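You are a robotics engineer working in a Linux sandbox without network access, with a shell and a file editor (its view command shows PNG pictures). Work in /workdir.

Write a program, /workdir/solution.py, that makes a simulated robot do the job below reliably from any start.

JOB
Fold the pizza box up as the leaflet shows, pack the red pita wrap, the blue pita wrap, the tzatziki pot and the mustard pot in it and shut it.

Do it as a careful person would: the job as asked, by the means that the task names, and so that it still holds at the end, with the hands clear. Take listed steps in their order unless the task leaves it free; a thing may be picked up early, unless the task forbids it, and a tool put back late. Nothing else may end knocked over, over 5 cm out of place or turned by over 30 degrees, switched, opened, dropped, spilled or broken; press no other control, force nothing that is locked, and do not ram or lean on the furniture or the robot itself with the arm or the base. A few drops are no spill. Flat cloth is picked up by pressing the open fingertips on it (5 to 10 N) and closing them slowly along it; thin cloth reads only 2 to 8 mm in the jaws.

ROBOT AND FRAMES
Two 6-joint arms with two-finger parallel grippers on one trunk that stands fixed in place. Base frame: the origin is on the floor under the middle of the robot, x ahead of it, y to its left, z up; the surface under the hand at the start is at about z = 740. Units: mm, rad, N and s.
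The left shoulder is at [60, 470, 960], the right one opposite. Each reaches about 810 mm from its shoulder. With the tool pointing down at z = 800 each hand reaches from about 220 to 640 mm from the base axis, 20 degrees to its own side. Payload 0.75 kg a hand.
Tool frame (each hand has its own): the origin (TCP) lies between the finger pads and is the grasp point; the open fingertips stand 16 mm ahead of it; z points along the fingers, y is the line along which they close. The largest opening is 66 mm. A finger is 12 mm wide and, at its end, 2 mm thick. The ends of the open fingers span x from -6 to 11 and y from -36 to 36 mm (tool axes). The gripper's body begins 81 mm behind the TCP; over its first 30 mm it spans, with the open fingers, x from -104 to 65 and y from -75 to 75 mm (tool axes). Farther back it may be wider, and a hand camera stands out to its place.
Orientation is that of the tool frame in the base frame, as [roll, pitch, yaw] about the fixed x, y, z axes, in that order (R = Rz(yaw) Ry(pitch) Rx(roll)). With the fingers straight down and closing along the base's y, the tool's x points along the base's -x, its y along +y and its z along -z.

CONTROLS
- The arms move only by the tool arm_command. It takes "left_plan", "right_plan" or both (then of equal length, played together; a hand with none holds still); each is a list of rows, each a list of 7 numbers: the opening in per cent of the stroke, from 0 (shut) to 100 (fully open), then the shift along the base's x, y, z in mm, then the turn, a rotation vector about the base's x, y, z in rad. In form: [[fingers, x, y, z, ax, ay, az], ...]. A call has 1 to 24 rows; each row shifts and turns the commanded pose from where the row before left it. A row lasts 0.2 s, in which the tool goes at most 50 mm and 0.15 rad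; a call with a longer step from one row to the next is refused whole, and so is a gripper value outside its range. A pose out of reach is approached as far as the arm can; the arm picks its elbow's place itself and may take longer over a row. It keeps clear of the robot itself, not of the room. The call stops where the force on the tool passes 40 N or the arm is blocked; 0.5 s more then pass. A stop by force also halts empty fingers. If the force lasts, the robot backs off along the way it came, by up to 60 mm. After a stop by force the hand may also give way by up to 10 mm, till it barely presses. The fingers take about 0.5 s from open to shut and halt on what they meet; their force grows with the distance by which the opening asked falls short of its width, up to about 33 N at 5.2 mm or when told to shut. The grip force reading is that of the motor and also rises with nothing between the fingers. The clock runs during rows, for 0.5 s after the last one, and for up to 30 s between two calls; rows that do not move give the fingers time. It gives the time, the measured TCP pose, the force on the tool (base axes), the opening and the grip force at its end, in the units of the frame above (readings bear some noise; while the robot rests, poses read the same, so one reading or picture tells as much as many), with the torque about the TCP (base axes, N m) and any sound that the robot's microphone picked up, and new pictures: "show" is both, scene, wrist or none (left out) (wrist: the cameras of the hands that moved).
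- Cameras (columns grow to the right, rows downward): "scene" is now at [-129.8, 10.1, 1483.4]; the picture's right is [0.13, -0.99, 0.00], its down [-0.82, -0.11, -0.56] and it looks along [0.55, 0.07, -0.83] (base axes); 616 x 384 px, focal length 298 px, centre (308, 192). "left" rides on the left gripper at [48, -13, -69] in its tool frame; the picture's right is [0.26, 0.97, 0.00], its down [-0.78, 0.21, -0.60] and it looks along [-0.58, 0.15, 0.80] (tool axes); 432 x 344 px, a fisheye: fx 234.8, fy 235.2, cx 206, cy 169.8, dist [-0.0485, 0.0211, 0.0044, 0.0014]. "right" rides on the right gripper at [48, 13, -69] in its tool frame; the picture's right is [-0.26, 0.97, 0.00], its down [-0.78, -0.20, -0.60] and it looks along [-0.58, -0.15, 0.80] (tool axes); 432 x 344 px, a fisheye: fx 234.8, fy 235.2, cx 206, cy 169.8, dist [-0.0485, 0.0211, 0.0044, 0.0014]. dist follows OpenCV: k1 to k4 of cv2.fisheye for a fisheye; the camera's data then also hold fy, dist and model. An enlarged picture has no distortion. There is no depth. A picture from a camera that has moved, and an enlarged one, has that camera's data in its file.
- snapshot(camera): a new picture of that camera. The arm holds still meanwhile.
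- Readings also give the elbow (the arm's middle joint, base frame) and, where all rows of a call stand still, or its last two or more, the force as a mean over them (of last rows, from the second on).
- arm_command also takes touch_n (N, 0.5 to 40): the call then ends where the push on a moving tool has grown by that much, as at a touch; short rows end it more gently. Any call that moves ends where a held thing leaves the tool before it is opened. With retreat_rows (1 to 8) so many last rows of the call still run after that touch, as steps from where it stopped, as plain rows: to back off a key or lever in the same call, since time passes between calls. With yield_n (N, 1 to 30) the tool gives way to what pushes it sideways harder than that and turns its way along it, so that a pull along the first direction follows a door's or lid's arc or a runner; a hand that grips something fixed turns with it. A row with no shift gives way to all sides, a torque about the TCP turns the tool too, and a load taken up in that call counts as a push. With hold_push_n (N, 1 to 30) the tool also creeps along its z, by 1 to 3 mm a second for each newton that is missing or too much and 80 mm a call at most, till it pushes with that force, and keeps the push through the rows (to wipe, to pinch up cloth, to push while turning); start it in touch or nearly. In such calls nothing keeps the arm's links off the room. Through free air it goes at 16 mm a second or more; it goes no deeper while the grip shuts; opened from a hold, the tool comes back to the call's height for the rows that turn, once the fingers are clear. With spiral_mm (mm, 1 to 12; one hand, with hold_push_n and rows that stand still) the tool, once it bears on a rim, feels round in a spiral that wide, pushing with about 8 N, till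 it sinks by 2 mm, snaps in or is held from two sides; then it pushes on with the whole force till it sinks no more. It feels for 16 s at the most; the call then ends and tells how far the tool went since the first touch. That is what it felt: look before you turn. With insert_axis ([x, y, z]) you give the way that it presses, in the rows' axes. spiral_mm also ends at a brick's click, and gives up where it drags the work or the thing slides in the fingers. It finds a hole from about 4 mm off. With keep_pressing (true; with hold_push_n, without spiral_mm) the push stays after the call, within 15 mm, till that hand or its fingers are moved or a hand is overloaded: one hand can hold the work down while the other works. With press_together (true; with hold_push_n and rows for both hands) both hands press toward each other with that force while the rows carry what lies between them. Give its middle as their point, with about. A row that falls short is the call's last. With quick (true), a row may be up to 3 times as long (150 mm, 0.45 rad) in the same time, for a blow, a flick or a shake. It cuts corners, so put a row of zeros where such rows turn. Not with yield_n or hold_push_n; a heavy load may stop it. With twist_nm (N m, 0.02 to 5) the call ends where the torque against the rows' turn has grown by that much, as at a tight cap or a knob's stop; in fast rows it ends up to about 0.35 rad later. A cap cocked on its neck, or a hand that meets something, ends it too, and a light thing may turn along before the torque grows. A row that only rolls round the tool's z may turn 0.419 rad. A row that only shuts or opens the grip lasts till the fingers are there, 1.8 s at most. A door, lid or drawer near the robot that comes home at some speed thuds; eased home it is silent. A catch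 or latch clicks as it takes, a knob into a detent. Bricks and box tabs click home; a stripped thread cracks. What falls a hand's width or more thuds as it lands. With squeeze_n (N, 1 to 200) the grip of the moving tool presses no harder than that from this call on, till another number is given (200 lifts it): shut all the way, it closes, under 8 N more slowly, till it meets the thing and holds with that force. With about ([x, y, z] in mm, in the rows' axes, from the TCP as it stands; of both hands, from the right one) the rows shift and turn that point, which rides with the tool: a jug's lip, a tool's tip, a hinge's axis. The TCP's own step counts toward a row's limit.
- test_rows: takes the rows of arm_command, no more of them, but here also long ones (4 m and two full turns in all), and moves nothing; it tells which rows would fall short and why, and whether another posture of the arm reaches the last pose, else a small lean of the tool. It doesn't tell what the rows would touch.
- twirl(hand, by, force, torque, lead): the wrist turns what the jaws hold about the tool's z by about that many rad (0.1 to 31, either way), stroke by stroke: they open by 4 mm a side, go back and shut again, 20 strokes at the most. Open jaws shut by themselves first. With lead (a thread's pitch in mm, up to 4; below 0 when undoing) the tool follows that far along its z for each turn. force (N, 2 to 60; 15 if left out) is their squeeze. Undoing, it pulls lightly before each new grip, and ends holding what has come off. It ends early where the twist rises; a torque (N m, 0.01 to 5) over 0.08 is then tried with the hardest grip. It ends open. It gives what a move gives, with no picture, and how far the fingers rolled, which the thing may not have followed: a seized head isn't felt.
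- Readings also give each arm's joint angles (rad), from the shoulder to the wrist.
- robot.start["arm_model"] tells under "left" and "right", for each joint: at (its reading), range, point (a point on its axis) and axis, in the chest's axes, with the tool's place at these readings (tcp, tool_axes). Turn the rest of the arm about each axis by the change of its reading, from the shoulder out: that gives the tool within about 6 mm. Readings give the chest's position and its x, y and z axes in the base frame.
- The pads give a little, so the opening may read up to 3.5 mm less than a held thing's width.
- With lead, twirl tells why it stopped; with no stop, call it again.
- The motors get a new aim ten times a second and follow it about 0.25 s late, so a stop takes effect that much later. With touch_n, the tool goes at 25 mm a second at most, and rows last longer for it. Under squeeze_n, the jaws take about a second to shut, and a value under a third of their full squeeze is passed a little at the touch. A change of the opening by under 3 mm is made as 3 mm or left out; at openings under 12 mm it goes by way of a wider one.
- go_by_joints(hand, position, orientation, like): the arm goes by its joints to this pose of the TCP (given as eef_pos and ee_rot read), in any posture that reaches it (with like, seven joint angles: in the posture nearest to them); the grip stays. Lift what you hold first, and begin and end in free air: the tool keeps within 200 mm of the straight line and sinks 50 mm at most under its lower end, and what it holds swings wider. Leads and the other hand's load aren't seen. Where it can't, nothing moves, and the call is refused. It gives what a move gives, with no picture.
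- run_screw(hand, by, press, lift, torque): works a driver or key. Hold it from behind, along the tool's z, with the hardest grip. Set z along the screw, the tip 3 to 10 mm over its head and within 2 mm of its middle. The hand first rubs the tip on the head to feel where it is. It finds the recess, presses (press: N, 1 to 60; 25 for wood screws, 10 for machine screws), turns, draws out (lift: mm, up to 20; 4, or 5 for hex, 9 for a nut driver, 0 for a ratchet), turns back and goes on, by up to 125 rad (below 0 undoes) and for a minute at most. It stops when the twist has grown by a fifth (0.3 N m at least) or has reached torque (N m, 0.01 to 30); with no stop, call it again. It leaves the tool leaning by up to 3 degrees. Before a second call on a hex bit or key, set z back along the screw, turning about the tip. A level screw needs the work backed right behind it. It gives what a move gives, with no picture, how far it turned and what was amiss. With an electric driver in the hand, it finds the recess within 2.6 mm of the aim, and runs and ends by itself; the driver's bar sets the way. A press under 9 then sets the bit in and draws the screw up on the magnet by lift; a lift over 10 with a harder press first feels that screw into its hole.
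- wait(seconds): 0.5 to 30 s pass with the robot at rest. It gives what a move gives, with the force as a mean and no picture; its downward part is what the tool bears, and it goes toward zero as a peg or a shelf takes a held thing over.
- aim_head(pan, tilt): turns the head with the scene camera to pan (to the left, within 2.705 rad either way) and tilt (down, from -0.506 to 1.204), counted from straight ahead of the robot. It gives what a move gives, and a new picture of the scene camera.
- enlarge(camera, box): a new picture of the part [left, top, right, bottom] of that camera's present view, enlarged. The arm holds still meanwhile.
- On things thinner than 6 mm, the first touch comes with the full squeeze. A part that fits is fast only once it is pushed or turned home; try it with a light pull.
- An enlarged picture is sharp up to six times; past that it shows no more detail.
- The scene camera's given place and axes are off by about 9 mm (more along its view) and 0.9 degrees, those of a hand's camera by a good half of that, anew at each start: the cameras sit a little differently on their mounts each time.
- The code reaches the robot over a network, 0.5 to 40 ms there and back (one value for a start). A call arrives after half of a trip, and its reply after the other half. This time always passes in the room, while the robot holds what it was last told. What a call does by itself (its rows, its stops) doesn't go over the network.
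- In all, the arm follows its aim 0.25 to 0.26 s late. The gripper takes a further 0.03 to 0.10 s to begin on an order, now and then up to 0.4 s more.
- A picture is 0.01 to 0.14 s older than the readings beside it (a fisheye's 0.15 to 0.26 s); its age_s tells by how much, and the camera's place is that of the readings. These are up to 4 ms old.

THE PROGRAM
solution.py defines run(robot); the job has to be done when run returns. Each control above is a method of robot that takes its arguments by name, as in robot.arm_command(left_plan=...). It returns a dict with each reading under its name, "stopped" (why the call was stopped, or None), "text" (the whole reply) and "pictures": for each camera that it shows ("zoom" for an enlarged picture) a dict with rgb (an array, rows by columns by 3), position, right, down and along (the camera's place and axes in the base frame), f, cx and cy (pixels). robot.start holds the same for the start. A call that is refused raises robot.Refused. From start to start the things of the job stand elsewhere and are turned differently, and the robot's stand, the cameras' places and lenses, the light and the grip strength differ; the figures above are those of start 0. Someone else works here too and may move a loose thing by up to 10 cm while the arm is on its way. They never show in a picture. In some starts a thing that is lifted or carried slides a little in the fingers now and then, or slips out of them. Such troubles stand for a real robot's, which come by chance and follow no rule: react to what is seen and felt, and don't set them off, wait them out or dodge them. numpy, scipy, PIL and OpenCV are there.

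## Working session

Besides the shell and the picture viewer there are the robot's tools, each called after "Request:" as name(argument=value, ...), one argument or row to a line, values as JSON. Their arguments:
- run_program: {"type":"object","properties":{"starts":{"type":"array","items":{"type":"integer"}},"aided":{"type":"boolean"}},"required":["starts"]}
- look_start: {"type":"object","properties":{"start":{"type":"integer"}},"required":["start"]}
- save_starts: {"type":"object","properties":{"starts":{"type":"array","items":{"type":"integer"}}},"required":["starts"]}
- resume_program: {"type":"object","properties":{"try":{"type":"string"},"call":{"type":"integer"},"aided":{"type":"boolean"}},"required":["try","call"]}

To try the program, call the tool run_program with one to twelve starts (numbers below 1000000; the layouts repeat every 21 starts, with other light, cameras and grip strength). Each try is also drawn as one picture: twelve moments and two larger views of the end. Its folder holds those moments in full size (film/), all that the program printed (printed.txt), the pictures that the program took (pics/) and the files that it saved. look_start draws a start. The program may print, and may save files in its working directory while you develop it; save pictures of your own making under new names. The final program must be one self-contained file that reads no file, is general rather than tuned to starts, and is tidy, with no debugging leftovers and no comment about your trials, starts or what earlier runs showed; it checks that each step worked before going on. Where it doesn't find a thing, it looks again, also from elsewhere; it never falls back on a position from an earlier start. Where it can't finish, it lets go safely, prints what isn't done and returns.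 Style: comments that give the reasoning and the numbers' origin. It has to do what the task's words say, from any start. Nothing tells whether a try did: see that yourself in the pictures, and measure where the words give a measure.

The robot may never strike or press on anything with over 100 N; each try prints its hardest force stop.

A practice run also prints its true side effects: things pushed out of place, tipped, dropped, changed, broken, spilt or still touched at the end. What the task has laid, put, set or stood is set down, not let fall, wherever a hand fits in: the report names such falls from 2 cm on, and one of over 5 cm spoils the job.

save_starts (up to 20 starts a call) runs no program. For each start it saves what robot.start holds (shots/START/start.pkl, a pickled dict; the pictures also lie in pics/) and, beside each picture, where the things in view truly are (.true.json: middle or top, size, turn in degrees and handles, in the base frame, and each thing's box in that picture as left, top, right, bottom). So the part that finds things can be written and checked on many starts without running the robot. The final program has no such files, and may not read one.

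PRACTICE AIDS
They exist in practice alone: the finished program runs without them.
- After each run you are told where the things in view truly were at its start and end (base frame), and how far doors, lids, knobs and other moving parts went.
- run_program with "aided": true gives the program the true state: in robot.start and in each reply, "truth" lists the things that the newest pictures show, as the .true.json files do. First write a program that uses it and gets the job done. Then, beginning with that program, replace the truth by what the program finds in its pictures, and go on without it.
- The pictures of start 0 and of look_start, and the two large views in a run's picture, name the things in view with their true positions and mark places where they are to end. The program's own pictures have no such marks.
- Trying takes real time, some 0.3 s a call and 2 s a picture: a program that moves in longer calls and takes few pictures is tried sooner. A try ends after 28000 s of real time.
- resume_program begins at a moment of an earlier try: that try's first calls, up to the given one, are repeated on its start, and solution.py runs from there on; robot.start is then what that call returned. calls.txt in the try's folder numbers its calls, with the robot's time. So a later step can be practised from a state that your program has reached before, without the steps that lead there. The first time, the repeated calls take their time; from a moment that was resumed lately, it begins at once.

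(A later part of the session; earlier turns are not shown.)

```bash
cd /workdir && cat src/c_arms.py src/d_watch.py
```

```text
# ------------------------------------------------------------------------------ moving

class Setback(Exception):
    """A step went wrong in a way that another attempt may mend."""


class Stuck(Exception):
    """The job cannot be finished."""


# Where a hand is truly to be, its opening, and the force with which it is to push (a vector
# in the base frame). None keeps what was asked before.
Aim = namedtuple('Aim', 'p R gap push', defaults=(None,) * 4)
NO_PUSH = np.zeros(3)

# The joints as measured by loading them: stiffness in N m/rad, sag under the arm's own weight
# in rad per metre of lever, and the dead band of their friction.
STIFFNESS = vec(190, 230, 200, 75, 200, 20)
SAG = rad(vec(0, 3.1, 0.8, 1.9, 4.5, 0))
DEAD_BAND = rad(vec(0.15, 0.42, 0.35, 0.2, 0.28, 0.1))
SHOULDER_DEAD_BAND = rad(1.475)     # more of it per metre of lever


class Arms:
    """Takes the hands to true poses. The rows of arm_command are relative to a command that the
    soft joints never quite reach, so that command is kept track of here and is set ahead of
    the aim by the sag, the friction and the give under the force wanted."""

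    def __init__(self, robot, state):
        self.robot, self.state, self.reply = robot, state, robot.start
        self.clicks = 0
        if RESUME: self.aim = {}; return  #D
        self.aim, self.command, self.play = {}, {}, {}
        for hand in SIDE:
            self.aim[hand] = Aim(gap=min(self.gap(hand), STROKE))
            self.start_over(hand)
            self.command[hand] = self.command_for(hand, inverse(hand, *self.pose(hand)), NO_PUSH)

    def call(self, control, **arguments):
        try:
            reply = getattr(self.robot, control)(**arguments)
        except self.robot.Refused as refusal:
            raise Setback(f'{control} was refused: {refusal}')
        if 'left_eef_pos' in reply:
            self.reply = reply
        self.clicks += str(reply.get('heard')).count('click')
        record(self, control, arguments, reply)  #D
        return reply

    def wait(self, seconds):
        self.call('wait', seconds=seconds)

    def gap(self, hand):
        return self.reply[hand + '_finger_gap']

    def pose(self, hand):
        """True pose of the TCP."""
        return forward(hand, inverse(hand, *read_pose(self.reply, hand)) + values(self.state, OFFSET[hand]))

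    def lag(self, hand):
        return self.aim[hand].p - self.pose(hand)[0]

    def start_over(self, hand):
        """After a stop, the robot's command is where the hand stands."""
        self.aim[hand] = Aim(*self.pose(hand), self.aim[hand].gap, NO_PUSH)
        self.command[hand], self.play[hand] = read_pose(self.reply, hand), np.zeros(6)

    def trim(self, hand):
        """Put what a hand in free air is off its aim down to the command; the next row mends it."""
        (p, R), aim, (command_p, command_R) = self.pose(hand), self.aim[hand], self.command[hand]
        self.command[hand] = command_p + p - aim.p, R @ aim.R.T @ command_R

    def command_for(self, hand, q, push):
        J, R = forward(hand, q, jacobian=True), forward(hand, q)[1]
        # The weight is taken to act 110 mm behind the TCP.
        lever = -(J[2] - 110 * np.cross(J[3:].T, R[:, 2])[:, 2]) / 1000
        band = DEAD_BAND + SHOULDER_DEAD_BAND * lever[1] * np.eye(6)[1]
        give = J[:3].T @ push / 1000 / STIFFNESS
        return forward(hand, q + give - SAG * lever + band * self.play[hand] - values(self.state, OFFSET[hand]))

    def rows_to(self, hand, goal, count):
        """Rows that take a hand in a straight line from its aim to the goal."""
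        start, rows = self.aim[hand], []
        swing, q = rotvec(goal.R @ start.R.T), inverse(hand, start.p, start.R)
        for k in np.arange(1, count + 1) / count:
            before, q = q, inverse(hand, start.p + k * (goal.p - start.p), rot(k * swing) @ start.R)
            if q is None or before is None or (q < JOINT_MIN).any() or (q > JOINT_MAX).any() or norm(q - before) > 1.5:
                raise Setback(f'the {hand} hand cannot reach {goal.p.round()}')
            push = start.push + k * (goal.push - start.push)
            # A joint sticks on the side it last came from; under load it creeps off it.
            self.play[hand] = np.clip((q - before) / rad(0.04) if push.any()
                                      else self.play[hand] + (q - before) / rad(0.1), -1, 1)
            (p0, R0), (p1, R1) = self.command[hand], self.command_for(hand, q, push)
            self.command[hand] = p1, R1
            rows.append(np.r_[100 * goal.gap / STROKE, p1 - p0, rotvec(R1 @ R0.T)])
        self.aim[hand] = goal
        return rows

    def plan(self, paths, step, swing):
        """Rows for each hand along its path of aims, at most step mm and swing rad a row."""
        rows = {hand: [] for hand in paths}
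        for i in range(max(map(len, paths.values()))):
            goals, count = {}, 1
            for hand, path in paths.items():
                now = self.aim[hand]
                goal = Aim(*(old if new is None else new for old, new in zip(now, path[min(i, len(path) - 1)])))
                goals[hand] = goal._replace(gap=np.clip(goal.gap, 0, STROKE))
                needed = max(norm(goal.p - now.p) / step, norm(rotvec(goal.R @ now.R.T)) / swing,
                             norm(goal.push - now.push) / 6)
                count = max(count, int(np.ceil(needed - 1e-6)))
            for hand in paths:
                rows[hand] += self.rows_to(hand, goals[hand], count)
        # The corrections may have lengthened a row beyond the limit of 50 mm and 0.15 rad.
        parts = np.max([[1 + int(max(norm(row[1:4]) / 49, norm(row[4:]) / 0.148)) for row in rows[hand]]
                        for hand in rows], 0)
        return {hand: [np.r_[row[0], row[1:] / n].tolist() for row, n in zip(rows[hand], parts) for _ in range(n)]
                for hand in rows}

    def move(self, paths, step=25, swing=0.1, **options):
        """Move one hand or both, each through its list of aims."""
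        before = dict(self.aim), dict(self.command), dict(self.play)
        try:
            rows = self.plan(paths, step, swing)
        except Setback:
            self.aim, self.command, self.play = before
            raise
        for first in range(0, max(map(len, rows.values())), 24):
            plans = {hand + '_plan': rows[hand][first:first + 24] for hand in rows}
            reply = self.call('arm_command', **plans, **options)
            trouble = reply['stopped'] or ('out of reach' in reply['text'] and 'a pose was out of reach')
            if trouble:
                for hand in SIDE if 'force on the tool' in trouble else paths:
                    self.start_over(hand)
                raise Setback(trouble)

    def go(self, hand, *aims, **options):
        self.move({hand: list(aims)}, **options)

    def lift(self, hand, by):
        self.go(hand, Aim(push=NO_PUSH), Aim(self.aim[hand].p + UP * by), step=12)

    def cross(self, goals, height, arrive=None):
        """Rise to the height over the table and go straight to above the goals, arriving at the
        same height or at another. The hand turns as its joints allow, not the shortest way."""
        paths = {}
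        for hand, goal in goals.items():
            now = self.aim[hand]
            a, b = (vec(*p[:2], max(p[2], TABLE + z)) for p, z in ((now.p, height), (goal.p, arrive or height)))
            # An arm that is stretched draws in as it rises.
            inward = unit((SHOULDER[hand] - a) * (1, 1, 0))
            a = next((a + inward * d for d in range(0, 101, 10) if slack(hand, a + inward * d, now.R) > -0.03), a)
            qa, qb = inverse(hand, a, now.R), inverse(hand, b, goal.R)
            if qa is None or qb is None:
                raise Setback(f'the {hand} hand cannot pass that high')
            count = 1 + int(max(np.abs(qb - qa).max() / 0.12, norm(b - a) / 35))
            paths[hand] = [Aim(a, push=NO_PUSH)] + [Aim(a + k * (b - a), forward(hand, qa + k * (qb - qa))[1], goal.gap)
                                                    for k in np.arange(1, count + 1) / count]
        self.move(paths, step=42, swing=0.14)

    def descend(self, goals):
        """Come straight down to the goals, mending the error twice on the way."""
        self.move({hand: [Aim(goal.p + UP * dz, goal.R, goal.gap) for dz in (30, 26, 20, 15)]
                   for hand, goal in goals.items()}, step=42, swing=0.14)
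        for hand in goals:
            self.trim(hand)
        self.move({hand: [goal._replace(push=NO_PUSH)] for hand, goal in goals.items()}, step=4)
        note(self, 'landed', *[(h, self.lag(h)) for h in goals if norm(self.lag(h)) > 2.5], quiet=True)  #D
        for hand in goals:
            self.trim(hand)

    def park(self, *hands, height=130):
        """Put hands where they hide nothing on the table from the scene camera."""
        self.cross({hand: Aim(vec(330, 470 * SIDE[hand], 950), tool((0, 1))) for hand in hands}, height)


# ------------------------------------------------------------------------------ watching

class Watch:
    """Keeps the state up to date with the cameras."""

    def __init__(self, arms):
        self.arms, self.state = arms, arms.state
        self.loose = {}     # for each crease that may have moved, by about how much
        self.scene = self.white = None
        self.hand_white = {}

    def aim_head(self, pan, tilt):
        self.scene = Picture('scene', self.arms.call('aim_head', pan=pan, tilt=tilt)['pictures']['scene'])
        self.white = table_white(self.scene, self.state)

    def enlarged(self, points, margin):
        """A picture of the part of the scene that holds the points, with a margin in mm."""
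        around = vec(points)[:, None] + margin * vec([1, 1, 0], [1, -1, 0], [-1, 1, 0], [-1, -1, 0])
        uv = self.scene.project(around.reshape(-1, 3), self.scene.pose(self.state))
        size = self.scene.size
        half = size / 2 * np.clip((np.ptp(uv, axis=0) / size).max(), 1 / 6, 1)     # sharp up to six times
        middle = np.clip((uv.min(0) + uv.max(0)) / 2, half, size - half)
        reply = self.arms.call('enlarge', camera='scene', box=[int(v) for v in (*(middle - half), *(middle + half))])
        return Picture('scene', reply['pictures']['zoom']).balance(self.white)

    def from_hand(self, hand):
        picture = Picture(hand, self.arms.call('snapshot', camera=hand)['pictures'][hand], self.arms.reply)
        return picture.balance(self.hand_white[hand]) if hand in self.hand_white else picture

    def table(self):
        return self.enlarged([(x, y, TABLE) for x in (200, 760) for y in (-560, 660)], 0)

    def box_picture(self):
        return self.enlarged(np.vstack([face[1] for face in faces(self.state, UP).values()]), 35)

    def follow(self, picture, creases=()):
        """Fit the box to a picture, after reading off the creases named, each from its candidate
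        angles. Keeps the result, and says so, only if most of the outline fits."""
        spread = {'x': 8, 'y': 8, 'yaw': 2, **self.loose}
        state, (share,) = fit([picture], self.state, spread, (16, 10, 6, 4, 3, 3))
        if creases:
            for name in 2 * list(creases):
                state[name] = crease_angle(picture, state, name, creases[name])
            state, (share,) = fit([picture], state, spread, (10, 6, 4, 3, 3))
        if share > 0.55:
            self.state.update(state)
        report(self, share, creases)  #D
        return share > 0.55

    def look(self, creases=(), yaws=range(-40, 41, 4)):
        """Bring the box's place up to date. If it is not where it was, search the whole table."""
        if not self.follow(self.box_picture(), creases):
            self.state.update(search_box(self.table(), self.state, [self.state['yaw'] + yaw for yaw in yaws]))
            if not self.follow(self.box_picture(), creases):
                raise Setback('the box is not to be seen as expected')

    def survey_poses(self, hand, count=14):
        """Poses over the hand's part of the table, leaning and rolled every way so that each
        joint's offset shows, from which its camera sees much of the blank's outline."""
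        start = self.arms.robot.start
        camera = Picture(hand, start['pictures'][hand], start)
        outline = np.vstack([points for name, (_, points, _) in faces(self.state, UP).items()
                             if name.endswith(('side', 'ear', 'wing', 'flap', 'inner wall'))])
        draw, poses = np.random.default_rng(0).uniform, []
        for roll in np.linspace(-110, 110, count):
            best = (0,)
            for _ in range(60):
                p = vec(draw(290, 540), draw(-20, 330) if hand == 'left' else draw(-300, 60), TABLE + draw(90, 190))
                out = unit((p - SHOULDER[hand]) * (1, 1, 0))
                across = np.cross(UP, out)
                R = axes(out * draw(-0.1, 0.8) + across * draw(-0.5, 0.5) - UP, across) @ turn(UP, roll)
                if min(slack(hand, p + UP * dz, R) for dz in (0, 40)) > 0.1 and min(surroundings(p, R)) > 0:
                    camera.joints = inverse(hand, p, R)
                    uv = camera.project(outline, camera.pose({}))
                    # The fingers hide most of the picture's lower half.
                    best = max(best, (draw(0.6, 1) * (camera.shows(uv, 15) & (uv[:, 1] < 200)).sum(), p, R),
                               key=lambda entry: entry[0])
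            if best[0]:
                poses.append(Aim(*best[1:], STROKE))
        return poses

    def survey(self):
        """Calibrate cameras and arms on the flat blank. It has to lie still meanwhile."""
        self.state.update(search_box(self.table(), self.state, range(-180, 180, 4)))
        arms, scene, views = self.arms, [self.box_picture()], []
        self.state.update(fit(scene, self.state, {'x': 10, 'y': 10, 'yaw': 3}, (25, 16, 10))[0])
        for hand in SIDE:
            pictures = []
            for pose in self.survey_poses(hand):
                arms.cross({hand: pose}, 130)
                arms.go(hand, pose, Aim(), Aim())
                pictures.append(self.from_hand(hand))
            arms.park(hand)
            self.hand_white[hand] = hand_white(pictures, self.state)
            views += [picture.balance(self.hand_white[hand]) for picture in pictures]
        scene.append(self.box_picture())
        state, shares = calibrate(scene, views, self.state)
        note(arms, 'survey', vec(shares).round(1), *[deg(values(state, OFFSET[h])) for h in SIDE])  #D
        if min(shares[:2]) < 0.6 or np.percentile(shares[2:], 25) < 0.5:
            raise Setback('the pictures of the blank do not agree')
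        self.state.update(state)
        for hand in SIDE:
            arms.aim[hand] = Aim(*arms.pose(hand), *arms.aim[hand][2:])
```

```bash
cd /workdir && cat src/e_bench.py src/h_run.py src/z_debug.py
```

```text
# ------------------------------------------------------------------------------ touching the box

def finger_points(finger, gap):
    """Points along the edges of one finger (1 or -1, its side along the tool's y) or of the shut
    pair (0), in tool axes. A finger is a wedge that widens from its tip."""
    back = np.arange(0, 60, 1.5)
    thick = 2 + 0.39 * back
    ys = (finger * gap / 2 + 0 * thick, finger * (gap / 2 + thick)) if finger else (-thick, thick)
    return np.vstack([np.c_[2 + a * (5 + 0.3 * back), y, 16 - back] for a in (-1, 0, 1) for y in ys])


def against(name, angles, spot, R, finger=0, gap=0, sink=0):
    """Where in the box frame the TCP is when a finger touches a panel's outer face, its tip over
    a spot of the flat blank, and the way that it then pushes. With sink, the spot is on the
    free edge and the finger bears on that edge, its tip so much lower."""
    panel_R, panel_t = placed(name, angles)
    points, normal = finger_points(finger, gap) @ R.T, panel_R[:, 2]
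    target = panel_R @ vec(*spot, 0) + panel_t
    p = target - R @ (TIP + EY * finger * gap / 2)
    if sink:
        p = p + R[:, 2] * min(sink, (p + points)[:, 2].min() - 3) / -R[2, 2]
        level, offsets = unit(normal * (1, 1, 0)), points + p - target
        p = p - level * (offsets[np.abs(offsets[:, 2]) < 2] @ level).max()
    flat, corners = (points + p - panel_t) @ panel_R, PANELS[name].corners
    over = ((flat[:, :2] > corners.min(0) - 0.1) & (flat[:, :2] < corners.max(0) + 0.1)).all(1)
    depth = flat[over, 2].max() if over.any() else 0
    return p - normal * (max(depth, 0) if sink else depth), normal


def on_card(R):
    """Height of the shut fingertips' middle when their lowest corner stands on flat card."""
    return CARD + 5 * abs(R[2, 0]) + 2 * abs(R[2, 1])


# Where the box's floor is to lie, and from which Y to which that matters.
Place = namedtuple('Place', 'x y ends')


class Bench:
    """What all steps share: poses in the box's frame, holding and dragging it, trying again."""

    def __init__(self, robot):
        self.state = {'x': 400.0, 'y': 100.0, 'yaw': 0.0}   # about the table's middle, till it is seen
        self.arms = Arms(robot, self.state)
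        self.watch = Watch(self.arms)
        self.held_at = None     # where the right hand pins the box to the table

    def aim(self, p, R, gap=0, push=NO_PUSH, point=TIP):
        """The aim that puts a point of the tool at p. All is given in the box frame."""
        box_R, origin = box_frame(self.state)
        return Aim(origin + box_R @ (vec(p) - R @ point), box_R @ R, gap, box_R @ push)

    def on(self, name, angles, spot, R, force=0, finger=0, gap=0, sink=0, off=0):
        """The aim that has a finger push on a panel (see against), or stay off it by some mm."""
        p, normal = against(name, angles, spot, R, finger, gap, sink)
        return self.aim(p - normal * off, R, gap, normal * force, point=np.zeros(3))

    def where(self, hand, point=TIP):
        """Where a point of the tool is in the box frame."""
        (p, R), (box_R, origin) = self.arms.pose(hand), box_frame(self.state)
        return (p + R @ point - origin) @ box_R

    def reach(self, height=130, **goals):
        """Bring hands down to goals on the box, each given as a function. A loose box may be moved
        while they are on their way, so it is looked at again before they come down."""
        first = {hand: goal() for hand, goal in goals.items()}
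        self.arms.cross(first, height)
        if self.held_at is None:
            self.watch.look()
            if any(norm(goal().p - first[hand].p) > 15 for hand, goal in goals.items()):
                raise Setback('the box was moved')
        self.arms.descend({hand: goal() for hand, goal in goals.items()})

    def hold(self, spot, flipped=False):
        """Pin the box down with the right fingertips, leaning out of the left hand's way."""
        if self.held_at == spot:
            return
        self.let_go()
        R = leaning((0.3, 0.95), 32) @ turn(UP, 180) if flipped else leaning((0.3, 0.95), 35)
        self.reach(right=lambda: self.aim((*spot, 12), R))
        # 24 N is as hard as it can press without the joints' friction tripping the 40 N stop.
        self.arms.go('right', *(self.aim((*spot, on_card(R)), R, 0, -UP * force) for force in (0, 24, 24)), step=6)
        self.held_at = spot
        self.watch.look()

    def let_go(self):
        if self.held_at not in (None, 'left'):
            self.held_at = None
            self.arms.lift('right', 30)

    def errand(self, spot, place):
        """How far, and which way, a spot of the box has to go for the box to lie square at a place."""
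        R, origin = box_frame(self.state)
        return vec(place.x, place.y, TABLE) + spot - origin - R @ spot

    def off_place(self, place):
        return max(norm(self.errand(EY * y, place)) for y in place.ends)

    def drag(self, place):
        """Slide the box to a place, a fingertip on its floor and one on its lid. The pads grip the
        card little better than the card grips the table and so slip, which the camera makes up for."""
        arms, spots = self.arms, {'left': [(0, 30), (0, -20)], 'right': [(30, -250), (0, -320), (70, -220)]}

        def at(spot, R, dz):
            return self.aim((*spot, on_card(R) + dz), box_frame(self.state)[0].T @ R)

        def ease(hand, spot, R):
            low, way = at(spot, R, 0).p, self.errand(vec(*spot, 0), place)
            free = min(min(slack(hand, p, R), surroundings(p, R)[0] / 100)
                       for p in (low, low + 120 * UP, low + 1.25 * way, low + way + 120 * UP))
            # A finger that leans into its way digs in.
            return min(free, 0.12) - 0.15 * max(R[:, 2] @ unit(way), 0) + 0.1 * -R[2, 2]

        tools = {hand: [leaning((ahead, -0.8 * SIDE[hand]), tilt) for tilt in (0, 10, 20, 30) for ahead in (0.6, 0)]
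                 for hand in SIDE}
        touch = {hand: max(product(spots[hand], tools[hand]), key=lambda entry: ease(hand, *entry)) for hand in SIDE}
        self.reach(left=lambda: at(*touch['left'], 10), right=lambda: at(*touch['right'], 10))
        arms.move({hand: [at(*touch[hand], -1), Aim(push=-11 * UP), Aim()] for hand in SIDE}, step=4)
        for hand in SIDE:
            arms.aim[hand] = arms.aim[hand]._replace(p=arms.pose(hand)[0])
        note(arms, 'drag', *[(self.where(h), touch[h][1][:, 2]) for h in SIDE])  #D
        for _ in range(9):
            ways = {hand: self.errand(self.where(hand) * (1, 1, 0), place) for hand in SIDE}
            longest = max(map(norm, ways.values()))
            share = min(1, 45 / longest)
            if longest < 5 or any(slack(hand, arms.aim[hand].p + share * way, arms.aim[hand].R) < -0.05
                                  or norm(self.where(hand)[:2] - touch[hand][0]) > 40 for hand, way in ways.items()):
                break
            # Short legs keep the tips near their arcs while the box turns. Each also pushes
            # along its way with what the table's friction takes.
            arms.move({hand: [Aim(push=6 * way / longest - 11 * UP), Aim(arms.aim[hand].p + share * way), Aim()]
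                       for hand, way in ways.items()}, step=7)
            note(arms, ' leg', *[(ways[h][:2], arms.lag(h), vec(arms.reply[h + '_wrist_force'])) for h in SIDE])  #D
            self.state.update(zip(('x', 'y', 'yaw'), (1 - 0.8 * share) * values(self.state, ('x', 'y', 'yaw'))
                                  + 0.8 * share * vec(place.x, place.y, 0)))
            self.watch.look()
        arms.move({hand: [Aim(arms.pose(hand)[0] + UP * dz, push=NO_PUSH) for dz in (2, 30)] for hand in SIDE}, step=12)
        arms.park(*SIDE)
        self.watch.look()

    def withdraw(self, *hands):
        """Stop pushing, draw the fingers back along themselves and park."""
        if 'right' in hands:
            self.held_at = None
        for hand in hands:
            aim = self.arms.aim[hand]
            if aim.p[2] < TABLE + 120 or aim.push.any():
                self.arms.go(hand, Aim(push=NO_PUSH), Aim(aim.p - aim.R[:, 2] * 70), step=10, squeeze_n=200)
        self.arms.park(*hands)

    def recover(self):
        self.withdraw(*SIDE)

    def insist(self, what, step, *arguments, tries=4):
        """Do a step, which checks its own result, again till it has worked."""
        for attempt in range(tries):
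            try:
                if attempt:
                    self.recover()
                note(self.arms, '==', what); mark(self, what)  #D
                return step(*arguments)
            except Setback as setback:
                print(f'{what}: {setback}')
                note(self.arms, 'SETBACK', what, str(setback)[:200])  #D
        raise Stuck(what)


def steps(job):
    """The job in order: what each step does, the step and its arguments."""
    sides, rim = ('near', 'far'), ('near wing', 'far wing', 'lid flap')
    return [('look the blank over', job.look_around),
            ('make room', job.move_to, TRAY_PLACE),
            *((f'lift the {side} side', job.pry_side, side) for side in sides),
            *((f'fold the {side} side', job.fold_side, side) for side in sides),
            *((f'fold the {side} {end} ear', job.fold_ear, side, end) for end in ('front', 'back') for side in sides),
            ('lift the front wall', job.pry_front),
            ('raise the front wall', job.raise_front),
            ('roll the front wall over', job.roll_front),
            ('latch the tabs', job.latch),
            ('fold the back wall', job.tip_up),
            *((f'lift the {name}', job.raise_edge, name) for name in rim),
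            *((f'fold the {name}', job.fold_rim, name) for name in rim),
            ('lower the tray', job.lower_tray),
            *((f'pack the {name}', job.pack, name) for name in THINGS),
            ('shut the lid', job.shut)]


def run(robot):
    job = Folder(robot)
    job = resumed(job)  #D
    todo = steps(job)
    todo = rest(todo)  #D
    try:
        while todo:
            job.insist(*todo[0])
            todo.pop(0)
    except Stuck:
        print('Not done:', ', '.join(step[0] for step in todo))
    finally:  #D
        dump()  #D


import pickle as _pickle
np.set_printoptions(precision=1, suppress=True, linewidth=200)
_LOG, _TRUTH = [], {}
def _short(n): return ''.join(w[0] for w in n.split()[:-1]).upper() + n.split()[-1]
def _out(*a):
    with open('out.txt', 'a') as f: f.write(' '.join(f'{x:.1f}' if isinstance(x, float) else str(x) for x in a) + '\n')
def record(arms, control, arguments, reply):
    slim = {k: v for k, v in reply.items() if k != 'text'}
    _LOG.append(dict(name=control, kw=arguments, r=slim, t=arms.reply['time_s'], aim={h: tuple(a) for h, a in arms.aim.items()}, state=dict(arms.state)))
    for x in reply.get('truth') or []:
        n = x['name'].replace('pizza box ', '').replace('left', 'far').replace('right', 'near').replace('lid wing', 'wing')
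        _TRUTH[n] = dict(x, i=len(_LOG))
    if reply.get('heard'): note(arms, 'HEARD', reply['heard'])
    if reply.get('stopped'): note(arms, 'STOP', reply['stopped'][:150])
def note(arms, *a, quiet=False):
    if not (quiet and len(a) == 1): _out(f"#{len(_LOG)} {arms.reply['time_s']:.0f}s", *a)
def report(watch, share, creases):
    s = watch.state; b = _TRUTH.get('pizza box'); fresh = {n: x for n, x in _TRUTH.items() if x['i'] == len(_LOG)}
    e = vec(s['x'] - b['centre'][0], s['y'] - b['centre'][1], s['yaw'] - b['yaw'] % 360 + 180) if 'pizza box' in fresh and b['tilt'] < 5 else ''
    t = lambda n: f"/{fresh[n]['now']:.0f}" if n in fresh else ''
    note(watch.arms, ' look' + '!' * bool(creases), vec(s['x'], s['y'], s['yaw']), f'q={share:.2f}', e,
         *[f"{_short(n)}={s.get(n, 0):.0f}{t(n)}" for n in CREASES + ['tipped'] if n in creases or (n in fresh and abs(fresh[n]['now'] - s.get(n, 0) - s.get('tipped', 0) * (n == 'back wall')) > 9)])
def dump(): _pickle.dump(_LOG, open('log.pkl', 'wb'))
def truth_of(name, place):
    t = _TRUTH.get(name)
    if not t or place is None: return ''
    return f"err {place[:2] - t['centre'][:2]} {(place[2] - t['yaw']) % 180 - 90 if 'wrap' in name else 0:.0f} z={t['centre'][2]} tilt={t['tilt']}"
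def angles(arms, tag=''):
    note(arms, ' ', tag, *[f"{_short(n)}={x['now']:.0f}" for n, x in _TRUTH.items() if x['i'] == len(_LOG) and abs(x.get('now', 0)) > 4])
def peek(job, name):
    if not job.arms.robot.start.get('truth'): return ''
    job.watch.box_picture()
    return ' '.join(f"{_short(n)}={x['now']:.0f}" for n, x in _TRUTH.items() if x['i'] == len(_LOG) and 'now' in x and (n == name or (not name and abs(x['now']) > 4)))
def wrist_check(job, hand):
    s, (q,) = fit([job.watch.from_hand(hand)], job.state, {'x': 4, 'y': 4, 'yaw': 0.5}, (25, 16, 10, 6, 4))
    return f"wrist={values(s, ('x', 'y', 'yaw')) - values(job.state, ('x', 'y', 'yaw'))} q={q:.1f}"
RESUME, UNTIL, _MARKS, _AT = None, None, {}, {}
def mark(job, what):
    robot, job.arms.robot = job.arms.robot, None
    reply, job.arms.reply = job.arms.reply, {k: v for k, v in job.arms.reply.items() if k != 'pictures'}
    scene = job.watch.scene; job.watch.scene = None
    if scene: _MARKS['scene'] = scene.data
    if what in [s[0] for s in steps(job)]: _AT['step'] = what
    _MARKS[len(_LOG)] = _pickle.dumps(_plain((_AT['step'], what, {k: v for k, v in vars(job).items() if k not in ('arms', 'watch')}, vars(job.arms), {k: v for k, v in vars(job.watch).items() if k != 'arms'})))
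    job.arms.robot, job.arms.reply, job.watch.scene = robot, reply, scene
    if what not in [s[0] for s in steps(job)]: note(job.arms, 'MARK', what)
    _pickle.dump(_MARKS, open('marks.pkl', 'wb'))
def _plain(x):
    if isinstance(x, Aim): return ('AIM', *x)
    if isinstance(x, dict): return {k: _plain(v) for k, v in x.items()}
    if isinstance(x, tuple): return tuple(_plain(v) for v in x)
    return x
def _typed(x):
    if isinstance(x, tuple) and len(x) == 5 and isinstance(x[0], str) and x[0] == 'AIM': return Aim(*x[1:])
    if isinstance(x, dict): return {k: _typed(v) for k, v in x.items()}
    if isinstance(x, tuple): return tuple(_typed(v) for v in x)
    return x
def resumed(job):
    if RESUME:
        folder, n = RESUME; M = _pickle.load(open(f'/workdir/runs/{folder}/marks.pkl', 'rb')); robot = job.arms.robot
        _AT['step'], _AT['what'], a, b, c = _typed(_pickle.loads(M[n]))
        vars(job).update(a); vars(job.arms).update(b); vars(job.watch).update(c)
        job.arms.robot = robot; job.arms.state = job.watch.state = job.state; job.watch.scene = Picture('scene', M['scene'])
        _LOG.extend([None] * n)
    return job
def rest(todo):
    names = [s[0] for s in todo]
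    todo = todo[names.index(_AT['step']) if RESUME else 0:names.index(UNTIL) + 1 if UNTIL else None]
    if RESUME and _AT['what'] != _AT['step']: todo[0] = (todo[0][0], getattr(todo[0][1].__self__, _AT['what']))
    return todo
```

```bash
cd /workdir && cat src/f_carry.py
```

```text
# ------------------------------------------------------------------------------ carrying

# The gripper's body, its camera bracket and the wrist as boxes in tool axes: low and high corners.
HAND_BOXES = vec([(-30, -75, -100), (-112, -25, -138), (-32, -32, -230)], [(30, 75, -60), (65, 25, -66), (32, 32, -100)])


def hand_clearance(aim, points):
    """About how near the hand, with its two wedge-shaped fingers, comes to any of the points."""
    local = (points - aim.p) @ aim.R
    body = np.maximum(HAND_BOXES[0] - local[:, None], local[:, None] - HAND_BOXES[1]).max(2).min(1)
    x, y, back = np.abs(local[:, 0] - 2), np.abs(local[:, 1]) - aim.gap / 2, 16 - local[:, 2]
    fingers = np.max([x - 5 - 0.3 * back, -y, y - 2 - 0.39 * back, -back, back - 76], 0)
    return max(np.minimum(body, fingers).min(initial=50), 0)


def whole(name):
    """Points all over a thing, its bread included."""
    return np.vstack([WRAP * (k, 1, 1) for k in (1, 0.5, -0.5, -1)])[::3] if THINGS[name].shape is WRAP else POT[::2]


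# Where each thing goes in the box, as (X, Y, yaw): on the side that its hand reaches best, with
# 25 mm to the walls for the fingers and, later, for the wings and the flap.
SPOTS = {'red pita wrap': (53, 0, 90), 'blue pita wrap': (-53, -2, 90),
         'tzatziki pot': (0, 40, 0), 'mustard pot': (0, -48, 0)}


# A way to carry a thing: the hand, its lean, and the heading of its jaws at either end.
Grip = namedtuple('Grip', 'score hand lean taking putting')


def opening(roll):
    """Rolled jaws open less, so that the lower finger need not go below the table."""
    return 56 if roll else STROKE


def grip_at(place, heading, lean, gap, rise=0):
    """The aim for a thing at a place. The hand leans by (tilt, roll): about the line along which
    the jaws close, and about the thing's length. The lower fingertip stays off the table."""
    R = turn(UP, heading) @ turn(EY, lean[1]) @ tool((1, 0), (0, 1), lean[0])
    back = max(4, (16 * -R[2, 2] + 30 * abs(R[2, 1]) - 15.5) / -R[2, 2])
    return Aim(vec(*place[:2], TABLE + 17 + rise) - back * R[:, 2], R, gap)


class Carrier(Bench):
    """Finds the wraps and pots and carries them."""

    def __init__(self, robot):
        super().__init__(robot)
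        self.places = {}        # (x, y, yaw) of each thing
        self.carried = None     # hand, and the aim at which what it holds can be put back

    def find(self, name, overview):
        """Find a thing in a picture of the whole table, then look at it closely."""
        near = spot_thing(overview, self.state, name)
        if near is None:
            raise Setback(f'the {name} is not to be seen')
        place, share = fit_thing(self.watch.enlarged([(*near, TABLE + 20)], 110), self.state, name, near)
        note(self.arms, ' find', name, place, float(share), truth_of(name, place))  #D
        self.places[name] = place if place is not None else vec(*near, 0)

    def tallest(self):
        return max(face[1][:, 2].max() for face in faces(self.state, UP).values()) - TABLE

    def obstacles(self, but):
        points = [face[1][face[1][:, 2] > TABLE + 5] for face in faces(self.state, UP).values()]
        return np.vstack(points + [put_at(whole(name), place) for name, place in self.places.items() if name != but])

    def plan_grip(self, name, target, arrive):
        """How best to take a thing and set it down at the target: the hand as upright as the arm
        allows, with room all round. None if there is no way."""
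        wrap, obstacles = THINGS[name].shape is WRAP, self.obstacles(name)

        def best(hand, lean, place, gap, height, least_room):
            options = []
            for heading in place[2] + (vec(90, 270) if wrap else np.arange(0, 360, 15)):
                aim = grip_at(place, heading, lean, gap)
                free = min(slack(hand, vec(*aim.p[:2], z), aim.R) for z in (aim.p[2], TABLE + height))
                platform, leaflet = surroundings(aim.p, aim.R)
                room = hand_clearance(aim, obstacles) if free > 0.05 and platform > 0 else -1
                if room >= least_room:
                    ease = 400 * min(free, 0.1) + 10 * min(free, 0.5) + 8 * min(room, 6) + min(room, 25)
                    options.append((ease + min(leaflet, 0), heading))
            return max(options, default=None)

        plans = []
        for hand, tilt, roll in product(SIDE, range(-45, 46, 5), range(-20, 21, 5) if wrap else [0]):
            take = best(hand, (tilt, roll), self.places[name], opening(roll), 100, 0)
            put = take and best(hand, (tilt, roll), target, 48 if wrap else 58, arrive, 1.5)
            if put:
                plans.append(Grip(take[0] + put[0] - abs(tilt) - 8 * abs(roll), hand, (tilt, roll), take[1], put[1]))
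        return max(plans, default=None)

    def take(self, name, target, arrive):
        """Pick a thing up in a grip that suits the target, and give that grip."""
        arms, wrap = self.arms, THINGS[name].shape is WRAP
        for _ in range(3):
            planned_for, grip = self.places[name], self.plan_grip(name, target, arrive)
            if grip is None:
                raise Setback(f'no hand can carry the {name} there')
            # From just above it, the hand's own camera tells best where it is now.
            hand, gap = grip.hand, opening(grip.lean[1])
            hover = grip_at(planned_for, grip.taking, grip.lean, gap, 60)
            arms.cross({hand: hover}, 100, 100 if self.tallest() < 70 else 190)
            arms.go(hand, hover, Aim(), Aim())
            place, share = fit_thing(self.watch.from_hand(hand), self.state, name, planned_for)
            note(arms, ' wrist', name, hand, grip.lean, float(grip.score), place if place is None else place - planned_for, float(share), truth_of(name, place))  #D
            if place is None or share < 0.3:
                raise Setback(f'the {name} is not under the hand')
            self.places[name] = place
            twist = (place[2] - planned_for[2] + 90) % 180 - 90 if wrap else 0
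            if norm(place[:2] - planned_for[:2]) < 18 and abs(twist) < 12:
                break
        else:
            raise Setback(f'the {name} does not stay where it was seen')
        down = grip_at(place, grip.taking + twist, grip.lean, gap)
        arms.descend({hand: down._replace(p=down.p + UP * 24)})
        arms.go(hand, down, step=6)
        self.carried = hand, down
        # Bread keeps a dent from 7 N on, and the pots are thin-walled.
        arms.go(hand, *[Aim(gap=0)] * 9, squeeze_n=4 if wrap else 6)
        arms.lift(hand, 25)
        self.check_grip(name, hand)
        return grip

    def check_grip(self, name, hand):
        """A wrap reads 39 mm in the jaws and a pot 49."""
        note(self.arms, ' grip', self.arms.gap(hand), self.arms.lag(hand))  #D
        if not 30 < self.arms.gap(hand) < 58:
            self.carried = None
            raise Setback(f'the {name} is not in the hand')

    def carry(self, name, target, floor):
        """Carry a thing to target(), a place on the table (floor 0) or on the box's floor."""
        arms, planned_for, arrive = self.arms, target(), 110 if floor else 85
        grip = self.take(name, planned_for, arrive)
        hand, above = grip.hand, grip_at(planned_for, grip.putting, grip.lean, 0)
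        # From the right, the way into the box leads over the half-raised lid and its flap.
        height = self.tallest() + 55 if floor and self.places[name][1] < self.state['y'] - 150 else arrive
        arms.cross({hand: above}, height, arrive)
        self.check_grip(name, hand)
        if floor:
            self.watch.look()
        place = target()
        down = grip_at(place, grip.putting + place[2] - planned_for[2], grip.lean, 0, floor)
        arms.go(hand, down._replace(p=vec(*down.p[:2], arms.aim[hand].p[2])))
        arms.descend({hand: down._replace(p=down.p + UP * 40)})
        self.check_grip(name, hand)
        self.carried = hand, down
        self.set_down()
        self.places[name] = place
        arms.park(hand, height=arrive)

    def set_down(self):
        """Put what a hand holds down where it was last safe to, and open the jaws just clear of it."""
        (hand, down), arms = self.carried, self.arms
        if norm(down.p - arms.aim[hand].p) > 30:
            arms.cross({hand: down._replace(gap=0)}, arms.aim[hand].p[2] - TABLE)
        arms.go(hand, down._replace(gap=0), step=8)
        arms.go(hand, *[Aim(gap=arms.gap(hand) + 9)] * 3, Aim(down.p + UP * 60), step=10, squeeze_n=200)
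        self.carried = None

    def recover(self):
        if self.carried and self.arms.gap(self.carried[0]) > 25:
            self.set_down()
        self.carried = None
        super().recover()

    def work_space(self, places):
        """Map of what the box sweeps on its way to the places, and of what the hands need there."""
        now, outlines = values(self.state, ('x', 'y', 'yaw')), []
        for share in np.linspace(0, 1, 8):
            pose = (1 - share) * now + share * vec(*places[0][:2], 0)
            outlines += [put_at(RIMS[name][0], pose) for name in PANELS]
        for place in places:
            # The fingers pry from outside each edge, and the hand lies low before the front wall.
            for half_width, back, front in ((170, -415, 230), (55, 0, 340)):
                corners = vec((-half_width, back, 0), (half_width, back, 0), (half_width, front, 0), (-half_width, front, 0))
                outlines.append(put_at(corners, (*place[:2], 0)))
        return filled([to_cells(points) for points in outlines], MAP_SIZE)

    def set_aside(self, name, overview, free):
        """Move a thing to the nearest bare table in easy reach. free tells, as a map, how far it is
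        to what has to stay clear."""
        others = filled([cv2.convexHull(to_cells(put_at(whole(other), place)).astype(np.float32))[:, 0]
                         for other, place in self.places.items() if other != name], MAP_SIZE)
        room = np.min([free - 25, distances(table_top(overview, self.state)) - 25, distances(1 - others) - 35], 0)
        x, y, _ = self.places[name]
        targets = product(range(290, 590, 20), range(-500, 601, 15), (0, 45, 90, 135) if THINGS[name].shape is WRAP else [0])
        targets = [t for t in sorted(targets, key=lambda t: np.hypot(t[0] - x, t[1] - y)) if least(room, name, t) > 0]
        target = next((vec(t) for t in targets[:60:4] if self.plan_grip(name, t, 85)), None)
        if target is None:
            raise Setback(f'there is no room for the {name}')
        note(self.arms, 'aside', name, self.places[name], target)  #D
        self.carry(name, lambda: target, 0)

    def clear_way(self, places):
        """Move the things that lie where the box is to be worked on."""
        overview = self.watch.table()
        for name in THINGS:
            self.find(name, overview)
        free = distances(1 - self.work_space(places))
        for name in THINGS:
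            if least(free, name, self.places[name]) < 12:
                self.set_aside(name, overview, free)

    def spot_in_box(self, name):
        R, origin = box_frame(self.state)
        x, y, yaw = SPOTS[name]
        return vec(*(origin + R @ (x, y, 0))[:2], yaw + self.state['yaw'])

    def in_box(self, name):
        R, origin = box_frame(self.state)
        return np.abs((vec(*self.places[name][:2], TABLE) - origin) @ R).max() < 80

    def pack(self, name):
        self.watch.look()
        overview = self.watch.table()
        self.find(name, overview)
        if not self.in_box(name):
            if not self.plan_grip(name, self.spot_in_box(name), 110):
                # It lies so awkwardly that it takes a second grip.
                self.set_aside(name, overview, distances(1 - self.work_space([values(self.state, ('x', 'y'))])))
            self.carry(name, lambda: self.spot_in_box(name), CARD)
            self.watch.look()
            self.find(name, self.watch.table())
        if not self.in_box(name):
            raise Setback(f'the {name} is not in the box')
```

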